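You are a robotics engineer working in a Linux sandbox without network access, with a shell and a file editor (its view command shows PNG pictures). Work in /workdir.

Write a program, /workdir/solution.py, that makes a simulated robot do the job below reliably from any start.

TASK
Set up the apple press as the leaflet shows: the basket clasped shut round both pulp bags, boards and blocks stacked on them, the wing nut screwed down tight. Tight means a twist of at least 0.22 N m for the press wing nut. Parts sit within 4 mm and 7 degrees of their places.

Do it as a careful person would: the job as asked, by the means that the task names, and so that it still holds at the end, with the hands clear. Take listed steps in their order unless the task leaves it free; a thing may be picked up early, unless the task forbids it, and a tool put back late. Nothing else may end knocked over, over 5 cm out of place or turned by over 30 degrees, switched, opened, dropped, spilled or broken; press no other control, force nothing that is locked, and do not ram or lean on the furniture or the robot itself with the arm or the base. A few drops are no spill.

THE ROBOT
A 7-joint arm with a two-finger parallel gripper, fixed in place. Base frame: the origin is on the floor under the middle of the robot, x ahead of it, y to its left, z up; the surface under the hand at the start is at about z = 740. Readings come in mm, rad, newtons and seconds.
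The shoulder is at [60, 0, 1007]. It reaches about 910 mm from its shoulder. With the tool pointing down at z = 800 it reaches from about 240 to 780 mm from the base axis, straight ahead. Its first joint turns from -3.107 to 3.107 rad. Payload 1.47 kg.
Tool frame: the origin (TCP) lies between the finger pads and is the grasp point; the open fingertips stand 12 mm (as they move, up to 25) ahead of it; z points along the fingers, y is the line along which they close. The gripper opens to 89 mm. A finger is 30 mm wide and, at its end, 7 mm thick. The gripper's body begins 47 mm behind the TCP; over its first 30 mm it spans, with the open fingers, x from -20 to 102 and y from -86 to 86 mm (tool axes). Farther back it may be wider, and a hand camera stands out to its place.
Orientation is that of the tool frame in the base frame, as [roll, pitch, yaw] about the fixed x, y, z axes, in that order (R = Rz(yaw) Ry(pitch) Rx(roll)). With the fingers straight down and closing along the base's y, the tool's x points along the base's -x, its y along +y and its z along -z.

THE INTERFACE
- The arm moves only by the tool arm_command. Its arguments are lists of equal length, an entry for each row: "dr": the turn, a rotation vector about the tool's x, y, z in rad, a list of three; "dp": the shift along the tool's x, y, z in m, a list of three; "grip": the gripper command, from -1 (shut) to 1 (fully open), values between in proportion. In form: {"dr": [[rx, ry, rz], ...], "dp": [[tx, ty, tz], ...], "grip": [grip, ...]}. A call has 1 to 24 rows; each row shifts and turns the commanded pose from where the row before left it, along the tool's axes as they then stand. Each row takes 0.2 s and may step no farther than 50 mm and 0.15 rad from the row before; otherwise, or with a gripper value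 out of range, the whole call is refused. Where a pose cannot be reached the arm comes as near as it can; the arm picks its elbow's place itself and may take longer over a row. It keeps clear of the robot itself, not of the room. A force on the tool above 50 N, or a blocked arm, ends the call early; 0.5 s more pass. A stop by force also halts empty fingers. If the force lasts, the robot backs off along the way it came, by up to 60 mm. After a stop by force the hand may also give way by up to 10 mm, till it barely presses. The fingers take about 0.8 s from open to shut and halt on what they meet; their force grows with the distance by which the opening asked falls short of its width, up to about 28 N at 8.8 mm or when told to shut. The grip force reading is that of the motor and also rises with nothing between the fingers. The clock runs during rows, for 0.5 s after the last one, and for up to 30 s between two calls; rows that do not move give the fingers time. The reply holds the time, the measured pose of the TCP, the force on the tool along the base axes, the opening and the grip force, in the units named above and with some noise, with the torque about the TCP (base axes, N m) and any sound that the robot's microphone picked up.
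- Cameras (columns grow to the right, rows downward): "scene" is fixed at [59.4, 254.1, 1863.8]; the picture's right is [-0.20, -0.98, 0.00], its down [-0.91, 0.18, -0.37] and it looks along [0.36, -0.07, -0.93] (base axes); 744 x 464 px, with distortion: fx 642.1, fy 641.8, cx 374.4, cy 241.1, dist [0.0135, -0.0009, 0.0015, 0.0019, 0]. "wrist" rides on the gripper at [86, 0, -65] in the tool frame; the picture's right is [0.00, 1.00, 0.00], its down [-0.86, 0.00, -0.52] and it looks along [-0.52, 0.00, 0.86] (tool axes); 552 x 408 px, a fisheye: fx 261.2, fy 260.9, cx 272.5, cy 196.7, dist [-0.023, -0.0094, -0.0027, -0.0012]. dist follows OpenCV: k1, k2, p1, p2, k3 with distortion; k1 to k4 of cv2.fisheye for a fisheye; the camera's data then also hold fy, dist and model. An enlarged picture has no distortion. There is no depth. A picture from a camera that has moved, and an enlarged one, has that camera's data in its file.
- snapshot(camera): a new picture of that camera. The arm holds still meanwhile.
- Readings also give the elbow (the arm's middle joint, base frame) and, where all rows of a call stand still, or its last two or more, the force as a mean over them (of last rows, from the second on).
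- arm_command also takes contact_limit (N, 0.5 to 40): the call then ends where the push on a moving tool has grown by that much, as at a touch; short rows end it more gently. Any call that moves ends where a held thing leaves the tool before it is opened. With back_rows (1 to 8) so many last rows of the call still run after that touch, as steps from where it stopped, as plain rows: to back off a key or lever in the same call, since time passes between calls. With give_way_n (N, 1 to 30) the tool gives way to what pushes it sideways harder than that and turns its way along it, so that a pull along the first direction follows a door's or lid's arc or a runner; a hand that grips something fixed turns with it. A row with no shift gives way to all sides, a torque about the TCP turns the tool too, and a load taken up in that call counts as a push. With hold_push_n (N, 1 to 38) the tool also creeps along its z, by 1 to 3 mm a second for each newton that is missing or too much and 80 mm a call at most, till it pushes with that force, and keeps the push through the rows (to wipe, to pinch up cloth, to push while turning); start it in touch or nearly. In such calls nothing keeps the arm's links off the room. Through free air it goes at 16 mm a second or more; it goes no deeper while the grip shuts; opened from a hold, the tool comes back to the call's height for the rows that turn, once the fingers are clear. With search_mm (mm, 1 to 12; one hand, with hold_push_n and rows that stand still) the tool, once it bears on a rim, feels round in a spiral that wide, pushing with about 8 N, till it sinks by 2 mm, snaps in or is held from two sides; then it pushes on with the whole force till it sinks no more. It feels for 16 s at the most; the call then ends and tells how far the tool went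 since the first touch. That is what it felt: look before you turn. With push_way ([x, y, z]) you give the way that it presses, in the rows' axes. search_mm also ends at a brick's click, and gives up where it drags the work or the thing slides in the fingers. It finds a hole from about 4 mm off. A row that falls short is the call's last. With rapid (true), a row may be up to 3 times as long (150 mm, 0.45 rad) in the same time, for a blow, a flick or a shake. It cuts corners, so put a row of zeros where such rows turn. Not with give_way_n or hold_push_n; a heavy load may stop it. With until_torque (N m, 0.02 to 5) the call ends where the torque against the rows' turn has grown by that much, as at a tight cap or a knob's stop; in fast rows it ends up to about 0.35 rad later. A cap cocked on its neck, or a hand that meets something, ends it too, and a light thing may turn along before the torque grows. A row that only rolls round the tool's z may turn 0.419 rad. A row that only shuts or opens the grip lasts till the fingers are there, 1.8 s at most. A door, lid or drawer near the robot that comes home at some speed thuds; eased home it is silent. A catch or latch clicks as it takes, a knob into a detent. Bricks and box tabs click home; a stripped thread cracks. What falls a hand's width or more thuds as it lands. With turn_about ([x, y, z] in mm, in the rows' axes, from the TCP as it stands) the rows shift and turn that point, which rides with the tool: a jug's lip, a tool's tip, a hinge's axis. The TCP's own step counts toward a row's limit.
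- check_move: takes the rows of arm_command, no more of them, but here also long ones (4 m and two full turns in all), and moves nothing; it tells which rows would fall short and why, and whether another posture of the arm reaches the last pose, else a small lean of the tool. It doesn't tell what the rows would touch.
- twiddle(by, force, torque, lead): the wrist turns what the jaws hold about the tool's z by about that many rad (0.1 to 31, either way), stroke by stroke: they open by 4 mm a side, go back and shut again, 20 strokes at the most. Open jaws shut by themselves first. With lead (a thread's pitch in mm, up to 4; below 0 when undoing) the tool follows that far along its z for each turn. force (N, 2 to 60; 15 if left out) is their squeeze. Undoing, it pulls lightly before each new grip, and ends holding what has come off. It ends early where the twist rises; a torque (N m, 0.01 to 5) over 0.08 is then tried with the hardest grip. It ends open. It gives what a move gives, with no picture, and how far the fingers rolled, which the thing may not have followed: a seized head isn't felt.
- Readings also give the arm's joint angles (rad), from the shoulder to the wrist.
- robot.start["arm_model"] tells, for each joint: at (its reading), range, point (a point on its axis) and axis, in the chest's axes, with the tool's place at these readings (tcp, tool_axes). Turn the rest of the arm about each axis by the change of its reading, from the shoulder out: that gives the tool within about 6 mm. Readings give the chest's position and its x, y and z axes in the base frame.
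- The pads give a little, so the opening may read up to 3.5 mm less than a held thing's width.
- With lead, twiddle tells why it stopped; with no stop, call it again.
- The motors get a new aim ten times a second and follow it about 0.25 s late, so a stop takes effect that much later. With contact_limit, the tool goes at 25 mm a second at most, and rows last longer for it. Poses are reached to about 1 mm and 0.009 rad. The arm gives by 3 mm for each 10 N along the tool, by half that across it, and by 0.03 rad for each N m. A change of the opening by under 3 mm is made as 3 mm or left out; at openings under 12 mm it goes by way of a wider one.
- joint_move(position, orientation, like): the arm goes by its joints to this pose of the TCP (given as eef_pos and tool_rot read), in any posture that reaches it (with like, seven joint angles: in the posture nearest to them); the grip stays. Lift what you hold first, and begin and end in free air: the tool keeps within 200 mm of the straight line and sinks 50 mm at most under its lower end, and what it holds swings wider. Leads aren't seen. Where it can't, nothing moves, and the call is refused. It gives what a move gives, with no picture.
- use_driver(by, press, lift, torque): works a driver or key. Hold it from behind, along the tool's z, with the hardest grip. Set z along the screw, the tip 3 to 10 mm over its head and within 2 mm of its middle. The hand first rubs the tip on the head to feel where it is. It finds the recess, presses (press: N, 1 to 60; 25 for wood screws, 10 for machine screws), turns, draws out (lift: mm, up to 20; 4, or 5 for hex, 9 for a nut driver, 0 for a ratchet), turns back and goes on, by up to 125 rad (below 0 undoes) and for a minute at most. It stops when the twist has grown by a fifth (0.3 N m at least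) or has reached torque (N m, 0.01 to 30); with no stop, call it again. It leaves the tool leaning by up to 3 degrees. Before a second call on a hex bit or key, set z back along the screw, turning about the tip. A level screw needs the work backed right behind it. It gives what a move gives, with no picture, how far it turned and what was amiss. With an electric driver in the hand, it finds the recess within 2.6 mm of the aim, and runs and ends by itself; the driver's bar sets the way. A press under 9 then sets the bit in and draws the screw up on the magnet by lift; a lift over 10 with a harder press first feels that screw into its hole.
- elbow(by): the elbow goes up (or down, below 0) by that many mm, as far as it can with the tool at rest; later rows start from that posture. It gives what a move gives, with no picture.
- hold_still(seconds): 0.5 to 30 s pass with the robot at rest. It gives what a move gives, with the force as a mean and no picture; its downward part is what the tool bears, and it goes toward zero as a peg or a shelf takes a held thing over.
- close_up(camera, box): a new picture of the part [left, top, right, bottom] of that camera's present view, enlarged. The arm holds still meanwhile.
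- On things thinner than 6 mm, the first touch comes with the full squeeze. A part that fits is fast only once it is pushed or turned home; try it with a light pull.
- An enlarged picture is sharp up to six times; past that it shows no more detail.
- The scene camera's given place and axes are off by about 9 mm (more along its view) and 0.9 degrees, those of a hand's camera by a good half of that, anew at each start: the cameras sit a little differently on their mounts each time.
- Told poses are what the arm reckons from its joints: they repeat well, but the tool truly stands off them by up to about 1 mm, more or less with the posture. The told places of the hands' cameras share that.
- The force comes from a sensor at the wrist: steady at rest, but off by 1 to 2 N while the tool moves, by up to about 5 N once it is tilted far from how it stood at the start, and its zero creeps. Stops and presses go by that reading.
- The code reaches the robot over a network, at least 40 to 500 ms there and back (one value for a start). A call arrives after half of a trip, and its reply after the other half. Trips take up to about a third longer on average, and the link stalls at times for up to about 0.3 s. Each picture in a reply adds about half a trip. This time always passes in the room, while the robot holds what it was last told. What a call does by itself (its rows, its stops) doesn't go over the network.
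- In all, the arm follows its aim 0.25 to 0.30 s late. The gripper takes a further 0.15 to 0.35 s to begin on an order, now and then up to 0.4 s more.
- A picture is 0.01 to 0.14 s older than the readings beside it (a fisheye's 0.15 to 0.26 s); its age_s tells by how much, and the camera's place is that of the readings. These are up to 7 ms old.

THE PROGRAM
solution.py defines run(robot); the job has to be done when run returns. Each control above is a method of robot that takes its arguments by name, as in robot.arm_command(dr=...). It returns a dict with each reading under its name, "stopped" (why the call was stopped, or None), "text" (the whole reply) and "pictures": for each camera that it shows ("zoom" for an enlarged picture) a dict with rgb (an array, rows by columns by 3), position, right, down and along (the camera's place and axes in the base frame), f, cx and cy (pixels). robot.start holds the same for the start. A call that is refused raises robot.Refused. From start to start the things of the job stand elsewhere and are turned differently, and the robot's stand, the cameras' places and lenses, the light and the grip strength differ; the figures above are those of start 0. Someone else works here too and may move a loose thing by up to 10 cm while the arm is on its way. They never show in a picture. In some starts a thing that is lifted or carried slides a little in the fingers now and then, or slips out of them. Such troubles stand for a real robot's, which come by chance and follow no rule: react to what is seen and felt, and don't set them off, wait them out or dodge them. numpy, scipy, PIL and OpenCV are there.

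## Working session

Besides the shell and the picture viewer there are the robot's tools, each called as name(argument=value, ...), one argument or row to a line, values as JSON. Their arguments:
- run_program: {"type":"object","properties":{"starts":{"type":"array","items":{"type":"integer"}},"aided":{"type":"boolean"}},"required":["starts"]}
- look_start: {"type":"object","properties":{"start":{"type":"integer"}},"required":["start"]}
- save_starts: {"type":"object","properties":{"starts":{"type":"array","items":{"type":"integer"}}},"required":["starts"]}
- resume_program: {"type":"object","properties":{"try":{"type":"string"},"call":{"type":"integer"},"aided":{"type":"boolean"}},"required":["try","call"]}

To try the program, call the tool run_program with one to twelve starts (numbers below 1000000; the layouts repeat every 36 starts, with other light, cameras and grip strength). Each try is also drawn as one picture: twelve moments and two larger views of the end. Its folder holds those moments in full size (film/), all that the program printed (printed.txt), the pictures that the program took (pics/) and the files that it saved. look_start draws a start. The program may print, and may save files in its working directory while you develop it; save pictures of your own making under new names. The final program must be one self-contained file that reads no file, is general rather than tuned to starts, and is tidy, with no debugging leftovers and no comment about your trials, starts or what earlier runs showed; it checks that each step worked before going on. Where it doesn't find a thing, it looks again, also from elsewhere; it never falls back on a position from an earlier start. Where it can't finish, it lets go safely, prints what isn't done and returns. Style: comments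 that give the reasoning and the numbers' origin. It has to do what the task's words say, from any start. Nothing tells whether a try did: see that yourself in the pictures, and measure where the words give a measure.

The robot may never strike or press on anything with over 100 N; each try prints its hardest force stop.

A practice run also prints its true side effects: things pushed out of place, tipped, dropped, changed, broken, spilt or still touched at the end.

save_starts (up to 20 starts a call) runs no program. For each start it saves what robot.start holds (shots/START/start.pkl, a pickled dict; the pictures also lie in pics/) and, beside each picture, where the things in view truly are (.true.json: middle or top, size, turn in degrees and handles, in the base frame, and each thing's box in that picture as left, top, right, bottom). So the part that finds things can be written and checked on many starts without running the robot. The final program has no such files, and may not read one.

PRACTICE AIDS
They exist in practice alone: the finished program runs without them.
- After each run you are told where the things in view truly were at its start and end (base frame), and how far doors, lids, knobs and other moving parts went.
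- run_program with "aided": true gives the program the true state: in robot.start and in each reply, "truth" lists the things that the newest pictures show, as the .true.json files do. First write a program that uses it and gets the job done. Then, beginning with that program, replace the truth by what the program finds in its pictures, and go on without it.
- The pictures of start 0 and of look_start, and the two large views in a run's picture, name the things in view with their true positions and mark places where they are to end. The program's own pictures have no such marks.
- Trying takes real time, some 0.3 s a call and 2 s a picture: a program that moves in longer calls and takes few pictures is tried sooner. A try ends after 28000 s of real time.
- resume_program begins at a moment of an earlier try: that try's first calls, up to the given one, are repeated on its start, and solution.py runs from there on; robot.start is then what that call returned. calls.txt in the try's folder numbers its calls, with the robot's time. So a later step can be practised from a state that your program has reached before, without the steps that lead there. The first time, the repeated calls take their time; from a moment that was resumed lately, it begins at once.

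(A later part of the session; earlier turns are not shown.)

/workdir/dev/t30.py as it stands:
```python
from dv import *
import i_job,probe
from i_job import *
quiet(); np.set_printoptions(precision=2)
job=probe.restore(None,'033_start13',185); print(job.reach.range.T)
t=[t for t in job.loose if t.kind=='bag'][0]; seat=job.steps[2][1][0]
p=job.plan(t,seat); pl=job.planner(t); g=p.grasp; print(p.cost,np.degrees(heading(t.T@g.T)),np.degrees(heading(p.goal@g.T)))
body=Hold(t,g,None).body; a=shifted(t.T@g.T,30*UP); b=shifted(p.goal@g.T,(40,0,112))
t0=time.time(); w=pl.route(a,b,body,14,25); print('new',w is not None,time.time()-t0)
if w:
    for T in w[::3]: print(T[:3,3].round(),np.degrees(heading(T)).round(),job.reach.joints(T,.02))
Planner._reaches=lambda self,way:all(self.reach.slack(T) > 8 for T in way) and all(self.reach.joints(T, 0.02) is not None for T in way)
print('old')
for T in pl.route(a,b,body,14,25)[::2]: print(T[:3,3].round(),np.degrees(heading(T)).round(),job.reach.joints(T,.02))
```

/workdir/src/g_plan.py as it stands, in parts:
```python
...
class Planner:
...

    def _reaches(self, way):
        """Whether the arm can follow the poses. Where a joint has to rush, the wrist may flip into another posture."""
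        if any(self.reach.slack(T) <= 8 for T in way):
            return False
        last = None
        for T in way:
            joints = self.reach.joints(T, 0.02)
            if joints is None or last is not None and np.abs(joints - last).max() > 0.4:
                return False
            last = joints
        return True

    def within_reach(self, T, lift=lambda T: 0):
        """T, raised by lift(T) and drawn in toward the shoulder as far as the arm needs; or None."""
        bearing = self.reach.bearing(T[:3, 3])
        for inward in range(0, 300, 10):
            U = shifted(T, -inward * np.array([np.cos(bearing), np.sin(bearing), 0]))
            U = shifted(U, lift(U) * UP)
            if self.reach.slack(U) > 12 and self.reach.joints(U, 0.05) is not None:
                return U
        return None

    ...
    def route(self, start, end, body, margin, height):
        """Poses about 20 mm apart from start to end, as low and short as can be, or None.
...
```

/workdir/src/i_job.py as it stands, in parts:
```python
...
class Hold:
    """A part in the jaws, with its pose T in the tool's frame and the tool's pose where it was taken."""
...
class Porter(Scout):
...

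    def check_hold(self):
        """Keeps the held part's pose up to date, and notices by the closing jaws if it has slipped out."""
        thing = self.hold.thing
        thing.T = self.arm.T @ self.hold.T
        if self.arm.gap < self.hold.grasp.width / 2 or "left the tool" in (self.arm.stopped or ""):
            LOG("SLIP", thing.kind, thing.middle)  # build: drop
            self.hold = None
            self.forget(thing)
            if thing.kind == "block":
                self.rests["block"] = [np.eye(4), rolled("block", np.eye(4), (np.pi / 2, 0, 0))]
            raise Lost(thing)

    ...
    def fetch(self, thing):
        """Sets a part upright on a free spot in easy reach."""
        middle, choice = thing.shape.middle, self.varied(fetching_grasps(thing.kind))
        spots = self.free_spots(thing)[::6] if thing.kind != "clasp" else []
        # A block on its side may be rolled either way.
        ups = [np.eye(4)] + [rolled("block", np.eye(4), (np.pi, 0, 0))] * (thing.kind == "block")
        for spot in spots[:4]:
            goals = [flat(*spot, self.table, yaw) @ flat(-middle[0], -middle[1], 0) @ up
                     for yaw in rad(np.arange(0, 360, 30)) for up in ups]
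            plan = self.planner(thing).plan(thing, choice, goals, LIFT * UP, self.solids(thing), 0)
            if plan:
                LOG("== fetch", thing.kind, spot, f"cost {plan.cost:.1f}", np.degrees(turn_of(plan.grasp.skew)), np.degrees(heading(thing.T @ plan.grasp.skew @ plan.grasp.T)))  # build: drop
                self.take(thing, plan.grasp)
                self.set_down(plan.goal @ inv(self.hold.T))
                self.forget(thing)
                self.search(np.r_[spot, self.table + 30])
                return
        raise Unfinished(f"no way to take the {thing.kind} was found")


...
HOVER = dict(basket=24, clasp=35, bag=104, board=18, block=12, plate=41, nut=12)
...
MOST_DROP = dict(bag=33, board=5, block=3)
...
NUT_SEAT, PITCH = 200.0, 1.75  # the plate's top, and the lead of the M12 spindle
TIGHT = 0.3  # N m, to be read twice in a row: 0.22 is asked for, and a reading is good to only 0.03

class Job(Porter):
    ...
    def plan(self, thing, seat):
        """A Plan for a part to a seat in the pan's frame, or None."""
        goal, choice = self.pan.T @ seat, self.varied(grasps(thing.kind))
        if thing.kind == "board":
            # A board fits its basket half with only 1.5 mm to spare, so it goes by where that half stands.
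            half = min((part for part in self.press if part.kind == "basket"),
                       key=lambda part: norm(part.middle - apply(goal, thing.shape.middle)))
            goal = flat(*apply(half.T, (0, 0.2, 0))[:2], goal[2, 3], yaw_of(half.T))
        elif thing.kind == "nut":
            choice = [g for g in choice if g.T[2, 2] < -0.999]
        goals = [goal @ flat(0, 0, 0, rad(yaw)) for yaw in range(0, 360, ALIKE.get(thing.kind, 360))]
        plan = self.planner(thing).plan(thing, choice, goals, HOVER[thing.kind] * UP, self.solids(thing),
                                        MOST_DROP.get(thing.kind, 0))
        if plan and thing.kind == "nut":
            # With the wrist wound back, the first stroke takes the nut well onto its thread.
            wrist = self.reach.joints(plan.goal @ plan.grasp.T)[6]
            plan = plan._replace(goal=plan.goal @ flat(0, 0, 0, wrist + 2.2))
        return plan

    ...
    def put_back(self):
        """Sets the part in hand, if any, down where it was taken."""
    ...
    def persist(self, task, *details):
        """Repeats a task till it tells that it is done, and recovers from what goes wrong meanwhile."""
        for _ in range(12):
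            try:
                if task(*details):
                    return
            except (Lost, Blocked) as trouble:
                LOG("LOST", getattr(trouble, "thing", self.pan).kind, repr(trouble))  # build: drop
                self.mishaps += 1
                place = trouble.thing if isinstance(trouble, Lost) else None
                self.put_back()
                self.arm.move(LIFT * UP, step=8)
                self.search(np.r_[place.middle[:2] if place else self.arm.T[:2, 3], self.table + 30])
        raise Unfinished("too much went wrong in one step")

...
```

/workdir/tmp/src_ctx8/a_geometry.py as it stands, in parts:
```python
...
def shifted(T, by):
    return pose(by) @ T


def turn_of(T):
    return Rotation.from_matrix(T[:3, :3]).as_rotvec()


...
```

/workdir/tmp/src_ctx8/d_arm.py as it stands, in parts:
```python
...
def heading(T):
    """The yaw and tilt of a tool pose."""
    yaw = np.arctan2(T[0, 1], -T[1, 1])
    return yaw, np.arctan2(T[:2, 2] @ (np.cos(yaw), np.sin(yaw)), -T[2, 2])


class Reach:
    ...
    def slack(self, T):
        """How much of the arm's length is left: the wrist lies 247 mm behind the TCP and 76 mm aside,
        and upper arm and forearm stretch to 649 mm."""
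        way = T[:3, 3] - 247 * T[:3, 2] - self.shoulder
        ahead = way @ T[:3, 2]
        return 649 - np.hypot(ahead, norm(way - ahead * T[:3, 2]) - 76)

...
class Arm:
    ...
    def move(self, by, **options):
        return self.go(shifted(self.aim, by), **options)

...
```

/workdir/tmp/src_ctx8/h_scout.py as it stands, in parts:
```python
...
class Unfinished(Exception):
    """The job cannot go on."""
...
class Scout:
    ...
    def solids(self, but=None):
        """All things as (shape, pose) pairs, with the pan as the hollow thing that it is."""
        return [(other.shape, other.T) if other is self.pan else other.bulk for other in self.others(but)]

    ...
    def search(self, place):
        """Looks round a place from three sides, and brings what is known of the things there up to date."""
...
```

```bash
cd /workdir; grep -n -B3 -A1 "^slow" runs/031_start4/log.txt | grep -v "^--" | cut -c1-150 | head -70; cat dev/probe.py | head -60
```

```text
686-    1255.2 [545.6   6.3 973. ] F [-1.5 -1.3  1.2] T [30. -4.  3.] gap 30.4 q3,7 [-0.  -1.1]  
687-    1260.6 [545.9   7.5 972.2] F [ 0.1 -0.7  1.5] T [ 22. -10. -12.] gap 30.4 q3,7 [-0.1  1.7] stopped in row 23: the torque grew by the amount as
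688-    1262.0 [545.9   7.5 972.2] F [-0.6 -1.4  1.5] T [ 28. -10.  12.] gap 30.4 q3,7 [-0.1  1.7]  
689:slow 1.72 0.13 -0.7
690-    1263.4 [545.9   7.5 972.2] F [-0.7 -1.6  1.2] T [ 24. -34.   9.] gap 30.4 q3,7 [-0.1  1.7]  
691:slow 1.74 0.1 -0.7
692-    1264.8 [545.9   7.5 972.2] F [-0.7 -1.7  1.3] T [23. -4. 16.] gap 30.4 q3,7 [-0.1  1.8]  
693:slow 1.75 0.17 -0.7
694-    1266.1 [546.    7.5 972.2] F [-0.8 -1.6  1.2] T [ 19. -32.  16.] gap 30.4 q3,7 [-0.1  1.8]  
695:slow 1.78 0.17 -0.7
696-    1267.5 [546.    7.5 972.2] F [-0.7 -1.5  1.1] T [ 17. -31.  12.] gap 30.4 q3,7 [-0.1  1.8]  
697:slow 1.79 0.13 -0.7
698-    1268.9 [546.    7.6 972.2] F [-0.8 -1.6  1.1] T [ 17. -32.  15.] gap 30.4 q3,7 [-0.1  1.8]  
699:slow 1.81 0.16 -0.7
700-    1270.3 [546.    7.6 972.2] F [-0.8 -1.9  1.1] T [ 22. -34.  14.] gap 30.4 q3,7 [-0.1  1.8]  
701:slow 1.83 0.15 -0.7
702-    1271.7 [546.    7.6 972.2] F [-0.8 -1.9  1.1] T [30.  9. 17.] gap 30.4 q3,7 [-0.1  1.8]  
703:slow 1.84 0.18 -0.7
704-    1273.1 [546.1   7.6 972.2] F [-0.8 -1.8  1. ] T [28. 10. 17.] gap 30.4 q3,7 [-0.1  1.9]  
705:slow 1.86 0.18 -0.7
706-    1274.5 [546.1   7.6 972.2] F [-0.7 -1.8  0.9] T [23.  0.  5.] gap 30.4 q3,7 [-0.1  1.9]  
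707:slow 1.88 0.06 -0.7
708-    1275.9 [546.1   7.6 972.2] F [-0.7 -1.8  0.9] T [34.  6. 13.] gap 30.4 q3,7 [-0.1  1.9]  
709:slow 1.89 0.14 -0.7
710-    1277.3 [546.1   7.6 972.2] F [-0.6 -1.7  1. ] T [36. -1. 17.] gap 30.4 q3,7 [-0.1  1.9]  
711:slow 1.92 0.18 -0.7
712-    1278.7 [546.1   7.6 972.2] F [-0.7 -1.7  1. ] T [29.  4.  6.] gap 30.4 q3,7 [-0.1  1.9]  
713:slow 1.93 0.07 -0.7
714-    1280.0 [546.1   7.6 972.2] F [-0.9 -1.7  0.9] T [ 18. -23.  27.] gap 30.4 q3,7 [-0.1  2. ]  
715:slow 1.95 0.28 -0.7
716-    1281.4 [546.1   7.6 972.2] F [-0.8 -1.6  0.9] T [  6. -27.  23.] gap 30.4 q3,7 [-0.1  2. ]  
717:slow 1.96 0.24 -0.7
718-    1282.8 [546.2   7.6 972.2] F [-0.8 -1.7  1.1] T [ 10. -13.  27.] gap 30.4 q3,7 [-0.1  2. ]  
719:slow 1.99 0.28 -0.7
720-    1284.2 [546.2   7.6 972.2] F [-0.9 -1.7  1. ] T [ 15. -32.  30.] gap 30.4 q3,7 [-0.1  2. ]  
721:slow 2.0 0.31 -0.7
722-    1285.6 [546.2   7.6 972.2] F [-0.8 -1.6  1.1] T [  6. -16.   8.] gap 30.4 q3,7 [-0.1  2. ]  
723:slow 2.02 0.09 -0.7
724-    1287.0 [546.2   7.6 972.2] F [-0.7 -1.7  1. ] T [26.  1. 10.] gap 30.4 q3,7 [-0.1  2. ]  
725:slow 2.04 0.11 -0.7
726-    1288.4 [546.2   7.6 972.2] F [-0.7 -1.8  0.9] T [41. -2. 29.] gap 30.4 q3,7 [-0.1  2.1]  
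727:slow 2.06 0.3 -0.7
728-    1289.8 [546.2   7.6 972.2] F [-0.8 -1.9  0.9] T [ 31. -13.  25.] gap 30.4 q3,7 [-0.1  2.1]  
729:slow 2.08 0.26 -0.7
730-    1291.2 [546.2   7.6 972.2] F [-0.7 -1.8  1. ] T [18. -1. 11.] gap 30.4 q3,7 [-0.1  2.1]  
731:slow 2.09 0.12 -0.7
732-    1292.6 [546.3   7.6 972.1] F [-0.6 -1.8  0.9] T [23.  4. 22.] gap 30.4 q3,7 [-0.1  2.1]  
733:slow 2.11 0.23 -0.8
734-    1294.0 [546.3   7.6 972.1] F [-0.7 -1.8  0.9] T [38. 11. 33.] gap 30.4 q3,7 [-0.1  2.1]  
735:slow 2.13 0.34 -0.8
736-    1295.6 [546.3   7.6 972.1] F [-0.7 -1.5  0.7] T [ 23. -10.   0.] gap 35.9 q3,7 [-0.1  2.1]  
"""practice-only logging against the truth"""
from tr import *
import pickle
NAME={v[0]:k for k,v in KIND.items()}; NAME['holder']='clasp holder'
class Spy:
    def __init__(s,robot): s.r=robot; s.start=robot.start; s.Refused=robot.Refused; STATE['truth']=robot.start.get('truth')
    def __getattr__(s,name):
        def call(**k):
            STATE['calls']=STATE.get('calls',0)+(name!='check_move'); r=getattr(s.r,name)(**k)
            if r.get('truth'): STATE['truth']=r['truth']
            return r
        return call
def compare(job,thing,view):
    pickle.dump(dict(n=view.number,nudge=job.eyes.nudge,things=[(t.kind,t.T) for t in job.others(thing)+[thing]],press=len(job.press)),open('fits.pks','ab'))
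    tr=STATE['truth'] or []; out=[]
    for t in (thing,job.pan):
        c=[u for u in tr if u['name']==NAME[t.kind]]
        if not c or t.kind=='pan' and norm(thing.middle[:2]-t.middle[:2])>130: continue
        off=dict(pan=(0,0,107),basket=(0,31,47),bag=(0,30,44),board=(0,30.5,7)).get(t.kind,t.shape.middle); m=apply(t.T,off)
        ce=lambda u:np.array(u['centre'])+(apply(flat(0,0,0,rad(u['yaw'])),(0,9,0)) if t.kind=='pan' else 0)
        u=min(c,key=lambda u:norm(ce(u)-m)); out.append(f"{t.kind} {m-ce(u)} y{np.degrees(wrap(2*(yaw_of(t.T)-rad(u['yaw']))))/2:.1f} lean {np.degrees(lean_of(t.T)):.1f}/{u['tilt']}")
    LOG('    #%d err'%view.number,*out)

def on_step(job):
    e=job.eyes; r=job.arm.robot; job.arm.robot=e.robot=None; keep=e.fingers,e.first.tones,e.first.materials; e.fingers=[]; e.first.tones=e.first.materials=None
    sh=[(t,t.shape) for t in job.others()]
    for t,_ in sh: t.shape=None
    pickle.dump(job,open(f"ck{STATE['calls']}.pkl",'wb')); job.arm.robot=e.robot=r; e.fingers,e.first.tones,e.first.materials=keep; LOG('checkpoint',STATE['calls'])
    for t,x in sh: t.shape=x
def restore(robot,run,call):
    job=pickle.load(open(f'/workdir/runs/{run}/ck{call}.pkl','rb')); job.arm.robot=job.eyes.robot=robot; STATE['calls']=call
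    for t in job.others(): t.shape=SHAPE[t.kind]
    return job
def on_end(job):
    from fin import final
    tr=STATE['truth']
    if tr and any(t['name']=='press pan' for t in tr): print('FINAL',final([(t['name'],t['centre'],t['yaw']) for t in tr]))
```

```bash
cd /workdir; grep -n "checkpoint\|^==" runs/033_start10/log.txt | tail -6; sed -i 's/^TIGHT = 0.3 /TIGHT = 0.9 /' src/i_job.py; grep -n "^TIGHT" src/i_job.py; echo "033_start10 414" > dev/resume.txt
```

```text
534:checkpoint 371
535:== plate cost 0.0 drop 0 [-59.4   0. ] [-119.7   -0. ] [ 0.   0.  31.4]
560:checkpoint 390
561:== plate cost 0.1 drop 0 [91. -0.] [0.3 0. ] [-0.   0.  31.4]
596:checkpoint 414
597:== nut cost 0.0 drop 0 [66.2  0. ] [134.8   0. ] [-0.  -0.  31.7]
189:TIGHT = 0.9  # N m, to be read twice in a row: 0.22 is asked for, and a reading is good to only 0.03
```

resume_program(
  try="033_start10",
  call=414,
  aided=true,
)

```text
start 10: the program ran to its end; ended at 1354 s after 144 calls; force stops 0; side effects: none; picture: runs/034_start10/film.png
truly, at the start (base frame, mm): press pan middle [541.0, 76.0, 847.0], turned -90.0 degrees; basket half middle [463.0, 348.0, 787.0], turned -98.0 degrees; steel clasp middle [568.0, -297.0, 769.0], turned -128.0 degrees; apple pulp bag middle [605.0, 487.0, 784.0], turned 20.0 degrees; half-moon board middle [335.0, 367.0, 747.0], turned -9.0 degrees; basket half middle [593.0, 321.0, 787.0], turned -104.0 degrees; steel clasp middle [537.0, -337.0, 769.0], turned -128.0 degrees; apple pulp bag middle [502.0, 521.0, 784.0], turned -93.0 degrees; half-moon board middle [344.0, 486.0, 747.0], turned -47.0 degrees; press block middle [576.0, -68.0, 750.0], turned -3.0 degrees; press block middle [518.0, -125.0, 750.0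], turned -178.0 degrees; press block middle [576.0, -192.0, 750.0], turned 40.0 degrees; press block middle [329.0, -198.0, 750.0], turned -77.0 degrees; thrust plate middle [359.0, 65.0, 748.0], turned -138.0 degrees; press wing nut middle [335.0, -355.0, 752.0], turned -114.0 degrees; clasp holder middle [553.0, -316.0, 752.0], turned -128.0 degrees
truly, at the end (base frame, mm): press pan middle [541.0, 76.0, 847.0], turned -90.0 degrees; basket half middle [518.0, 76.0, 829.0], turned 90.0 degrees; steel clasp middle [550.0, 148.0, 863.0], turned -89.0 degrees; apple pulp bag middle [581.0, 79.0, 826.0], turned -91.0 degrees; half-moon board middle [582.0, 77.0, 877.0], turned -90.0 degrees; basket half middle [583.0, 76.0, 829.0], turned -90.0 degrees; steel clasp middle [551.0, 4.0, 863.0], turned -93.0 degrees; apple pulp bag middle [519.0, 77.0, 826.0], turned 90.0 degrees; half-moon board middle [518.0, 75.0, 877.0], turned 92.0 degrees; press block middle [551.0, 54.0, 894.0], turned 1.0 degrees; press block middle [550.0, 97.0, 894.0], turned -180.0 degrees; press block middle [572.0, 75.0, 914.0], turned 90.0 degrees; press block middle [528.0, 74.0, 914.0], turned 91.0 degrees; thrust plate middle [551.0, 75.0, 932.0], turned 124.0 degrees; press wing nut middle [335.0, -355.0, 752.0], turned -114.0 degrees; clasp holder middle [553.0, -316.0, 752.0], turned -128.0 degrees
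Stopped, since too much went wrong in one step.
FINAL half(0,1,0,0d) clasp(0,0,0,1d) bag(-3,1,0,-1d) board(-1,2,0,0d) half(0,2,0,0d) clasp(0,1,0,-3d) bag(1,1,0,0d) board(-1,2,0,2d) block(1,1,0,1d) block(0,0,0,0d) block(1,1,0,0d) block(-2,1,0,1d) plate(1,1,0,0d) nut(431,-215,-200,0d)!!
Not done: 1 x nut not in place
```

```bash
cd /workdir; python dev/ev.py 034_start10 | head -40; grep -v "^  press\|^    #" runs/034_start10/log.txt | head -50 | cut -c1-200
```

```text
034_start10 |nut LOST pan |nut LOST pan |nut LOST pan |nut LOST pan |nut LOST pan |nut LOST pan |nut LOST pan |nut LOST pan |nut LOST pan |nut LOST pan |nut LOST pan |nut LOST pan
checkpoint 414
== nut cost 0.0 drop 0 [66.2  0. ] [134.8   0. ] [-0.  -0.  31.7]
    991.2 [ 483.9   75.3 1025.2] F [-0.1 -0.3 -0.8] T [ 4. -4.  2.] gap 44.9 q3,7 [-0.7  0.6]  
    997.9 [ 366.3 -294.4  994.2] F [ 0.  -0.3 -0.7] T [ 4. -1.  1.] gap 44.9 q3,7 [-1.2 -1.2]  
    998.9 [ 366.3 -294.4  994.2] F [-0.1 -0.1 -0.6] T [2. 0. 1.] gap 44.9 q3,7 [-1.2 -1.2]  
sight nut [ 335.5 -353.5  751.8] [-1.5  2.8  0. ] 0.82 0.60
LOST pan Blocked('the hand found no free way')
    1002.4 [ 366.2 -294.4 1024.5] F [-0.2 -0.3 -0.8] T [ 5. -3.  1.] gap 44.9 q3,7 [-1.1 -1.2]  
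    1004.2 [ 366.2 -294.4 1024.5] F [-0.2 -0.2 -0.7] T [ 4. -2.  1.] gap 88.8 q3,7 [-1.1 -1.2]  
    1009.9 [ 334.9 -370.  1030.7] F [ 0.  -0.1 -0.6] T [2. 0. 1.] gap 88.8 q3,7 [-1.3  0.8]  
    1012.3 [ 327.3 -387.  1030.3] F [-0.1 -0.2 -0.6] T [ 0. -2.  1.] gap 88.8 q3,7 [-1.4  1.2]  
    1017.1 [ 437.7 -363.4 1030.3] F [-0.1 -0.4 -0.5] T [ 4. -4.  1.] gap 88.8 q3,7 [-1.7  0.4]  
    1021.7 [ 456.4 -253.6 1030.7] F [ 0.  -0.4 -0.7] T [ 8. -3.  1.] gap 88.8 q3,7 [-1.3 -0.5]  
checkpoint 427
== nut cost 0.0 drop 0 [-114.1   -0. ] [134.8   0. ] [ 0.   0.  31.7]
    1025.2 [ 456.4 -253.6 1030.7] F [ 0.  -0.4 -0.7] T [ 6. -1.  1.] gap 44.9 q3,7 [-1.3 -0.5]  
    1031.6 [ 307.7 -419.8  997.4] F [ 0.1 -0.4 -0.6] T [6. 1. 1.] gap 44.9 q3,7 [-1.6  1.2]  
    1032.8 [ 307.9 -419.6  997.3] F [ 0.1 -0.4 -0.6] T [6. 1. 1.] gap 44.9 q3,7 [-1.6  1.2]  
sight nut [ 334.7 -358.6  751.8] [-1.4 -2.8  0. ] 0.83 0.56
LOST pan Blocked('the hand found no free way')
    1036.4 [ 307.8 -419.2 1027.1] F [ 0.  -0.4 -1. ] T [ 6. -1.  1.] gap 44.9 q3,7 [-1.6  1.2]  
    1038.2 [ 307.8 -419.2 1027.1] F [-0.1 -0.4 -0.8] T [5. 0. 1.] gap 88.8 q3,7 [-1.6  1.2]  
    1041.8 [ 246.1 -498.2 1030.5] F [-0.1 -0.4 -0.7] T [ 4. -1.  1.] gap 88.8 q3,7 [-1.9  1.3]  
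    1046.6 [ 358.3 -505.8 1031.2] F [-0.1 -0.3 -0.5] T [ 2. -1.  1.] gap 88.8 q3,7 [-1.8  0.4]  
    1051.2 [ 406.1 -404.9 1031. ] F [-0.1 -0.3 -0.6] T [ 7. -3.  1.] gap 88.8 q3,7 [-1.5 -0.5]  
checkpoint 439
== nut cost 0.3 drop 0 [-113.8   -0. ] [134.8   0. ] [ 0.   0.  31.7]
    1054.1 [ 406.1 -404.9 1030.9] F [-0.  -0.4 -0.6] T [ 4. -2.  1.] gap 44.9 q3,7 [-1.5 -0.5]  
    1059.8 [ 308.2 -420.2  997.4] F [ 0.  -0.3 -0.6] T [5. 0. 1.] gap 44.9 q3,7 [-1.6  1.2]  
sight nut [ 335.1 -358.5  751.8] [-1.  -2.1  0. ] 0.85 0.55
LOST pan Blocked('the hand found no free way')
    1064.0 [ 308.2 -420.1 1027.2] F [-0.1 -0.5 -0.6] T [ 7. -3.  1.] gap 44.9 q3,7 [-1.6  1.2]  
    1065.8 [ 308.2 -420.1 1027.2] F [ 0.  -0.3 -0.8] T [6. 3. 0.] gap 88.8 q3,7 [-1.6  1.2]  
    1069.4 [ 246.2 -499.2 1030.6] F [ 0.  -0.6 -0.6] T [7. 3. 1.] gap 88.8 q3,7 [-1.9  1.3]  
    1074.2 [ 358.3 -507.3 1030.9] F [-0.1 -0.5 -0.6] T [ 8. -2.  0.] gap 88.8 q3,7 [-1.8  0.4]  
    1078.8 [ 406.3 -405.7 1030.9] F [-0.  -0.3 -0.7] T [ 6. -2.  1.] gap 88.8 q3,7 [-1.5 -0.5]  
checkpoint 450
== nut cost 0.2 drop 0 [-114.   -0.] [134.8   0. ] [ 0.   0.  31.7]
    1082.2 [ 406.2 -405.9 1030.8] F [ 0.  -0.3 -0.6] T [ 5. -2.  1.] gap 45.1 q3,7 [-1.5 -0.5]  
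    1087.8 [ 308.2 -420.9  997.2] F [ 0.  -0.1 -0.5] T [2. 1. 0.] gap 45.1 q3,7 [-1.6  1.3]  
sight nut [ 334.9 -358.6  751.8] [-1.  -2.2  0. ] 0.83 0.54
LOST pan Blocked('the hand found no free way')
    1092.2 [ 308.  -420.9 1027. ] F [ 0.1 -0.4 -0.7] T [6. 2. 1.] gap 45.1 q3,7 [-1.6  1.3]  
    1094.0 [ 308.  -421.  1026.9] F [ 0.1 -0.4 -0.6] T [7. 0. 0.] gap 88.3 q3,7 [-1.6  1.3]  
    1097.0 [ 246.2 -498.6 1030.5] F [-0.1 -0.4 -0.5] T [3. 2. 0.] gap 88.3 q3,7 [-1.8  1.3]  
    1101.6 [ 357.4 -506.2 1031.4] F [-0.  -0.4 -0.5] T [6. 3. 1.] gap 88.3 q3,7 [-1.8  0.4]  
    1106.4 [ 405.6 -404.2 1031.7] F [-0.1 -0.3 -0.6] T [ 8. -2.  1.] gap 88.3 q3,7 [-1.5 -0.5]  
checkpoint 461
== nut cost 1.6 drop 0 [66.1 -0. ] [134.8   0. ] [-0.  -0.  31.7]
    1109.8 [ 405.6 -404.2 1031.7] F [-0.1 -0.5 -0.6] T [ 7. -4.  1.] gap 45.6 q3,7 [-1.5 -0.5]  
```

```bash
cd /workdir; python - <<'EOF'
p='src/g_plan.py'; s=open(p).read()
old=s[s.index('    def _reaches(self, way):'):s.index('    def within_reach')]
new='''    def _reaches(self, way):
        """Whether the arm can follow the poses. Where a joint has to rush, the wrist may flip into another posture."""
        if any(self.reach.slack(T) <= 8 for T in way):
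            return False
        last = self.reach.joints(way[0], 0.02)
        for before, T in zip(way[:1] + way, way):
            joints = self.reach.joints(T, 0.02)
            # Away from that, no joint turns by more than 0.3 rad in a step of 25 mm.
            if joints is None or np.abs(joints - last).max() > 0.4 * max(1, norm(T - before) / 25):
                return False
            last = joints
        return True

'''
s=s.replace(old,new); open(p,'w').write(s)
EOF
cd dev; OMP_NUM_THREADS=1 python t30.py 2>&1 | head -17; cat t24.py
```

```text
[[-3.05 -2.02 -3.05 -0.05 -3.05 -1.66 -3.05]
 [ 3.05  2.06  3.05  3.16  3.05  3.11  3.05]]
5.06258158952445 [92.16 45.  ] [-87.16  45.  ]
new True 2.2937655448913574
[661. 503. 860.] [92. 45.] [ 0.55  1.04  0.    0.97  0.9   0.91 -1.55]
[668. 464. 855.] [79. 45.] [ 0.55  0.88  0.    1.28  1.01  0.67 -1.56]
[680. 406. 937.] [60. 45.] [ 0.54  0.6   0.    1.55  0.94  0.44 -1.26]
[691. 349. 986.] [41. 45.] [ 0.52  0.45  0.    1.72  0.61  0.24 -0.74]
[ 702.  291. 1020.] [22. 45.] [ 0.42  0.35  0.    1.81 -0.14  0.21  0.17]
[ 714.  233. 1039.] [ 3. 45.] [ 0.36  0.3   0.    1.76 -0.63  0.39  0.82]
[ 725.  175. 1041.] [-17.  45.] [ 0.34  0.32  0.    1.68 -0.8   0.62  1.18]
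[ 736.  118. 1041.] [-36.  45.] [ 0.33  0.4   0.    1.53 -0.84  0.89  1.4 ]
[ 710.   91. 1112.] [-55.  45.] [ 0.38  0.44  0.    1.25 -0.79  1.32  1.5 ]
[ 651.   91. 1110.] [-74.  45.] [ 0.45  0.47  0.    1.18 -0.77  1.64  1.75]
[612.  91. 986.] [-87.  45.] [ 0.46  0.5   0.    1.44 -0.71  1.58  2.11]
old
[661. 503. 860.] [92. 45.] [ 0.55  1.04  0.    0.97  0.9   0.91 -1.55]
"""offline planning over layouts, from the truth"""
from dv import *
import i_job,probe
from i_job import *
from tr import truth_of,parts_of,holder_of
quiet()
ST={0:[(677,456,-86),(872,-110,90)],2:[(872,-261,90),(709,267,-89)],8:[(873,-161,90),(706,366,-89)],1:[(800,575,135),(260,861,-48)],5:[(802,505,135),(320,739,-46)]}
def make(s,seed=0):
    job=probe.restore(None,'031_start5',40); parts=parts_of(truth_of(s)); job.table=740
    job.reach=Reach(pickle.load(open(f'/workdir/shots/{s}/start.pkl','rb')))
    pan=[T for k,T in parts if k=='pan'][0]; b=np.degrees(job.reach.bearing(pan[:3,3]))
    st=ST.get(s) or (ST[5] if b>35 else ST[8] if b>8 else ST[2])
    job.stands=[Thing('stand',flat(x,y,740,rad(a))) for x,y,a in st]
    job.loose=[Thing(k,T) for k,T in parts if k not in('pan',)]+[Thing('holder',T) for _,T in holder_of(parts)]
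    r=np.random.default_rng(seed+100*s)
    for _ in range(200 if seed else 0):
        P=shifted(pan,(*(r.normal(size=2)*55),0))@flat(0,0,0,r.uniform(-3,3)*(seed%2))
        if norm((P-pan)[:2,3])<100 and clearance(SHAPE['pan'],P,[(t.shape,t.T) for t in job.loose+job.stands])>3: pan=P; break
    job.press=[Thing('pan',pan)]; job.steps=[(k,list(x)) for k,x in STEPS]; job.mishaps=0
    return job
if __name__=='__main__':
  for s in map(int,sys.argv[2:]):
    job=make(s,int(sys.argv[1])); out=[]
    for kind,seats in job.steps:
        while seats:
            things=[t for t in job.loose if t.kind==kind]
            if not things: out.append(kind+'?'); th=Thing(kind,np.eye(4)); plans=[]
            else:
                th=min(things,key=lambda t:norm(t.middle-job.pan.middle)); plans=[(p,k) for k,seat in enumerate(seats) if (p:=job.plan(th,seat))]
                if not plans:
                    ok=0
                    for spot in job.free_spots(th)[::6][:1]:
                        keep=job.stands; m=th.shape.middle
                        for yaw in rad(np.arange(0,360,60)):
                            th.T=flat(450,-300 if job.pan.T[1,3]>-100 else 300,740,yaw)@flat(-m[0],-m[1],0); lo=job.loose; job.loose=[th]; ok+=any(job.plan(th,seat) for seat in seats); job.loose=lo
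                    out.append(f'{kind}:FETCH({ok}/6)')
            if plans:
                p,k=min(plans,key=lambda e:e[0].cost); th.T=p.goal
                if p.cost>(4 if kind=='bag' else 2.2): out.append(f'{kind}:{p.cost:.1f}'+('f' if p.grasp.width==5 else ''))
            else: k=0; th.T=job.pan.T@seats[0]
            del seats[k]; job.forget(th); job.press.append(th)
    print(s,*out,flush=True)
```

```bash
cd /workdir; python - <<'EOF'
p='src/i_job.py'; s=open(p).read()
s=s.replace('''    def check_hold(self):
''','''    def plan_carry(self, thing, choice, goals, hover, most_drop):
        """The best Plan to one of the goals for which the arm also has a way, or None."""
        planner = self.planner(thing)
        for _ in range(4):
            plan = planner.plan(thing, choice, goals, hover * UP, self.solids(thing), most_drop)
            if plan is None:
                break
            g = plan.grasp
            ends = shifted(thing.T @ g.skew @ g.T, LIFT * UP), shifted(plan.goal @ g.T, hover * UP)
            # Only a steeply tilted hand comes near the straight wrist at which the arm flips.
            if abs(heading(ends[0])[1]) < 0.4 or planner.route(*ends, Hold(thing, g, ends[0]).body, 14, 25):
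                return plan
            choice = [other for other in choice if norm(turn_of(inv(other.T) @ g.T)) > 0.05]
        return None

    def check_hold(self):
''')
s=s.replace('''            plan = self.planner(thing).plan(thing, choice, goals, LIFT * UP, self.solids(thing), 0)
            if plan:
                LOG("== fetch"''','''            plan = self.plan_carry(thing, choice, goals, LIFT, 0)
            if plan:
                LOG("== fetch"''')
s=s.replace('''        plan = self.planner(thing).plan(thing, choice, goals, HOVER[thing.kind] * UP, self.solids(thing),
                                        MOST_DROP.get(thing.kind, 0))
''','''        plan = self.plan_carry(thing, choice, goals, HOVER[thing.kind], MOST_DROP.get(thing.kind, 0))
''')
old=s[s.index('        for _ in range(12):\n            try:\n                if task'):s.index('        raise Unfinished("too much went wrong')]
new='''        place = None
        for _ in range(12):
            try:
                if place is not None:
                    self.put_back()
                    self.arm.move(LIFT * UP, step=8)
                    self.search(np.r_[place[:2], self.table + 30])
                    place = None
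                if task(*details):
                    return
            except (Lost, Blocked) as trouble:
                LOG("LOST", getattr(trouble, "thing", self.pan).kind, repr(trouble))  # build: drop
                self.mishaps += 1
                place = trouble.thing.middle if isinstance(trouble, Lost) else self.arm.T[:3, 3]
'''
s=s.replace(old,new); open(p,'w').write(s)
EOF
grep -n "def middle" -A3 src/*.py | head; cd dev; OMP_NUM_THREADS=1 python t30.py 2>&1 | sed -n 3,4p
```

```text
src/f_find.py:17:    def middle(self):
src/f_find.py-18-        return apply(self.T, self.shape.middle)
src/f_find.py-19-
src/f_find.py-20-    @property
5.06258158952445 [92.16 45.  ] [-87.16  45.  ]
new True 2.528052806854248
```

resume_program(
  try="033_start10",
  call=414,
  aided=true,
)

```text
start 10: the program ran to its end; ended at 3826 s after 2232 calls; force stops 0; side effects: none; picture: runs/035_start10/film.png
truly, at the start (base frame, mm): press pan middle [541.0, 76.0, 847.0], turned -90.0 degrees; basket half middle [463.0, 348.0, 787.0], turned -98.0 degrees; steel clasp middle [568.0, -297.0, 769.0], turned -128.0 degrees; apple pulp bag middle [605.0, 487.0, 784.0], turned 20.0 degrees; half-moon board middle [335.0, 367.0, 747.0], turned -9.0 degrees; basket half middle [593.0, 321.0, 787.0], turned -104.0 degrees; steel clasp middle [537.0, -337.0, 769.0], turned -128.0 degrees; apple pulp bag middle [502.0, 521.0, 784.0], turned -93.0 degrees; half-moon board middle [344.0, 486.0, 747.0], turned -47.0 degrees; press block middle [576.0, -68.0, 750.0], turned -3.0 degrees; press block middle [518.0, -125.0, 750.0], turned -178.0 degrees; press block middle [576.0, -192.0, 750.0], turned 40.0 degrees; press block middle [329.0,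 -198.0, 750.0], turned -77.0 degrees; thrust plate middle [359.0, 65.0, 748.0], turned -138.0 degrees; press wing nut middle [335.0, -355.0, 752.0], turned -114.0 degrees; clasp holder middle [553.0, -316.0, 752.0], turned -128.0 degrees
truly, at the end (base frame, mm): press pan middle [542.0, 76.0, 847.0], turned -92.0 degrees; basket half middle [519.0, 76.0, 829.0], turned 87.0 degrees; steel clasp middle [553.0, 148.0, 863.0], turned -83.0 degrees; apple pulp bag middle [581.0, 77.0, 826.0], turned -93.0 degrees; half-moon board middle [579.0, 75.0, 877.0], turned -94.0 degrees; basket half middle [582.0, 76.0, 831.0], turned -93.0 degrees; steel clasp middle [546.0, 4.0, 864.0], turned -79.0 degrees; apple pulp bag middle [523.0, 77.0, 826.0], turned 87.0 degrees; half-moon board middle [521.0, 78.0, 877.0], turned 88.0 degrees; press block middle [545.0, 57.0, 894.0], turned -26.0 degrees; press block middle [551.0, 94.0, 894.0], turned 166.0 degrees; press block middle [566.0, 66.0, 914.0], turned 62.0 degrees; press block middle [533.0, 87.0, 913.0], turned 56.0 degrees; thrust plate middle [552.0, 75.0, 931.0], turned 90.0 degrees; press wing nut middle [551.0, 76.0, 951.0], turned -170.0 degrees
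Stopped, since the nut did not get tight.
FINAL half(-1,1,0,-1d) clasp(0,1,0,9d)!! bag(-2,0,0,-1d) board(0,-2,0,-2d) half(-1,0,2,-1d) clasp(0,-2,1,13d)!! bag(0,-2,0,-1d) board(1,0,0,0d) block(-2,-5,0,-24d)!! block(-3,1,0,-12d)!! block(9,-6,0,-26d)!! block(11,-3,-1,-32d)!! plate(1,1,-1,0d) nut(0,0,-1,0d)
Not done: 1 x nut not in place
```

```bash
cd /workdir; echo -n > dev/resume.txt; grep -h "^slow\|^stroke" runs/035_start10/log.txt | awk '{ if ($1=="stroke") printf "\nST %s %s %s: ", $2,$3,$4; else printf "%s ", $3*100}' | cut -c1-700 | head -20
```

```text
ST 1.55 0.03 8.2: 
ST 1.56 0.03 6.2: 
ST 1.58 0.03 5.4: 
ST 1.57 0.02 6.1: 
ST 1.58 0.03 5.4: 
ST 1.58 0.03 4.3: 
ST 1.57 0.03 1.1: 
ST 1.58 0.03 2.6: 
ST 1.59 0.04 1.6: 
ST 1.59 0.03 0.5: 
ST 1.59 0.04 0.3: 
ST 1.58 0.07 -0.8: 14 6 12 18 -2 7 19 2 5 13 16 15 25 18 8 7 19 31 19 17 34 34 29 29 37 32 29 32 34 30 30 28 24 26 24 27 23 23 20 21 21 18 18 16 19 16 15 15 11 10 10 10 6 6 5 4 0 -4 -5 6 26 33 37 42 47 53 51 55 59 60 60 64 68 71 75 57 61 62 57 60 49 56 47 48 43 36 30 31 30 28 29 21 18 22 23 14 16 12 12 10 9 9 7 4 -4 -1 2 -8 -4 4 24 31 30 36 31 29 28 28 32 28 25 25 24 21 21 18 19 18 17 11 13 15 14 14 10 8 8 0 0 3 -1 1 2 -3 6 21 33 41 38 39 39 33 29 32 33 25 23 26 27 24 25 23 18 19 18 12 11 15 11 9 9 7 9 3 2 -2 -4 -3 -4 1 21 32 29 34 31 32 29 28 29 27 26 24 25 25 23 21 21 19 18 18 15 15 10 12 10 7 5 8 6 6 4 0 -2 -2 -2 1 26 35 35 34 36 30 28 22 28 28 26 25 26 24 23 19 15 18 19 
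ST 2.86 0.19 0.4: 15 15 13 13 8 10 10 8 6 3 3 -1 -2 -3 10 31 45 55 56 58 58 59 55 64 59 45 50 53 37 37 33 20 33 26 27 23 21 15 18 11 10 11 3 7 -6 6 -8 6 -7 -1 -7 -1 -10 3 15 24 33 40 31 27 21 29 26 24 22 19 9 9 20 15 12 4 11 12 17 10 12 6 -3 -1 -6 -2 1 -8 -12 -16 -19 1 -2 5 23 42 38 31 31 24 27 30 5 15 21 7 5 13 13 -1 18 11 -1 7 8 4 -1 11 7 11 4 3 0 5 -4 -11 -7 -7 -5 10 20 28 29 28 26 25 23 27 23 18 20 21 20 15 24 12 16 18 16 15 16 11 1 1 0 -2 0 -1 0 4 -1 -3 -5 -3 -5 -6 14 15 23 21 30 29 27 22 27 12 16 
ST 2.86 0.16 0.0: 17 17 14 17 14 11 11 13 5 10 7 13 6 11 0 1 -4 -5 0 1 4 -9 -8 -3 -6 4 21 43 55 63 61 69 66 60 64 55 54 47 56 33 35 31 26 29 26 18 20 10 3 9 -1 6 7 2 -2 -1 0 5 5 3 -4 -2 -3 -3 5 23 23 21 22 15 30 23 26 18 28 23 16 13 18 9 22 2 9 7 15 15 7 4 5 7 5 3 -5 -7 -1 -9 -6 -8 -20 -24 -13 6 17 27 20 31 30 34 39 37 31 34 30 32 30 24 20 27 23 25 23 23 21 9 3 8 7 2 -5 -7 -10 -2 -13 -13 -14 -19 5 14 25 21 25 31 31 20 19 22 20 16 20 17 14 14 10 3 14 18 12 14 4 12 13 4 0 6 -5 -5 -3 0 -2 -17 -18 -10 -6 8 29 27 
ST 2.86 0.27 -0.3: 33 17 17 32 18 23 10 20 7 16 17 2 16 16 19 8 5 6 7 13 2 -1 -8 4 -6 -3 -5 -15 -5 -6 -16 -20 -23 -3 15 37 34 49 69 65 50 72 51 46 40 40 20 17 15 27 15 12 16 19 14 5 1 2 -3 1 -13 -6 -12 -11 -2 -4 -7 -16 -11 -13 2 13 23 28 33 32 23 28 18 27 18 19 14 9 11 7 4 14 7 7 7 12 5 1 -1 1 0 2 -5 -4 -12 -20 -8 -17 -15 -16 -8 -3 18 29 19 31 20 27 31 25 29 24 20 19 20 20 19 17 7 20 21 12 12 8 15 2 11 4 5 0 0 0 -5 -5 -4 -5 4 25 33 37 34 36 33 30 26 27 28 26 23 25 24 18 22 19 18 17 17 14 13 5 7 5 2 4 5 6 3 -1 
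ST 2.85 -0.01 -0.5: 36 35 36 35 26 29 27 28 25 24 24 21 21 19 20 18 17 13 15 11 5 9 10 9 5 -6 4 1 -1 -11 -4 -3 -7 20 29 35 43 53 53 59 31 32 38 32 21 15 32 31 33 26 31 25 21 19 17 15 14 11 11 10 1 5 2 5 1 0 1 -1 0 16 28 29 37 22 36 23 31 22 30 27 25 20 21 22 19 24 14 20 15 19 17 4 16 13 7 5 7 10 7 -1 3 -3 0 -5 2 32 44 37 39 38 32 37 37 29 24 24 22 31 27 27 18 24 24 14 19 16 -2 5 11 11 -1 -2 0 -3 -3 -4 -4 -6 -10 4 27 32 33 33 34 30 29 28 25 23 25 24 21 21 23 19 20 16 16 10 11 14 5 6 5 7 7 2 5 
ST 2.85 0.05 0.4: 34 35 32 35 29 30 25 26 22 20 16 13 22 15 17 13 13 17 5 8 8 3 1 9 6 2 -2 -3 -6 -4 -5 -1 -2 24 31 50 49 41 56 53 53 48 56 34 53 41 29 25 26 30 25 20 23 18 19 14 18 14 13 6 9 9 2 3 4 0 1 -3 0 4 13 31 36 37 38 38 30 32 30 25 28 26 24 24 23 23 20 17 17 17 16 11 13 13 10 12 8 6 2 -3 -4 -3 2 -3 -6 15 31 42 40 37 35 22 33 37 35 28 26 31 26 24 25 26 18 23 24 23 17 13 10 -4 7 8 -6 0 -1 -6 -5 -4 -5 -4 15 26 28 26 22 26 12 23 25 20 18 23 20 21 20 21 17 20 19 17 16 12 12 13 5 4 6 6 
ST 2.85 0.06 0.0: 24 24 33 33 32 20 30 25 21 7 21 19 20 19 14 16 13 12 10 12 12 11 -1 8 3 6 2 3 -3 -2 -6 -7 9 51 61 53 43 52 55 49 43 44 43 32 48 42 31 40 28 33 17 21 20 20 17 15 14 11 9 13 14 3 12 1 -2 1 -2 4 7 18 25 35 39 43 37 34 32 30 24 32 24 29 19 28 24 21 24 15 15 15 18 13 7 11 8 7 11 4 6 1 4 2 -4 2 14 30 42 42 37 36 34 36 38 33 30 32 27 27 22 25 25 18 24 23 21 19 21 9 4 7 8 8 0 0 -3 -2 -4 -5 -12 7 23 33 30 29 28 21 20 19 15 18 17 23 20 15 16 12 13 19 16 9 15 12 12 8 10 
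ST 2.86 0.1 -0.1: 38 37 31 36 32 31 31 29 25 25 18 19 23 13 19 15 16 16 15 12 3 9 9 8 7 0 1 -5 -12 -4 -2 3 27 53 45 52 52 45 70 49 51 54 53 34 35 28 32 38 31 27 20 22 17 23 11 17 9 13 12 9 6 2 7 -2 5 0 -1 -4 5 13 32 39 36 35 38 33 31 29 30 30 26 24 24 22 17 20 19 20 17 17 15 16 7 12 8 8 3 6 8 0 1 -4 -1 -2 19 33 39 39 39 35 34 34 33 28 34 30 27 26 25 23 25 19 16 4 4 7 13 3 12 1 4 -4 1 -5 1 -5 -7 -8 -8 11 23 33 32 31 30 29 28 28 25 25 24 23 19 21 20 18 9 15 16 8 11 5 1 
```

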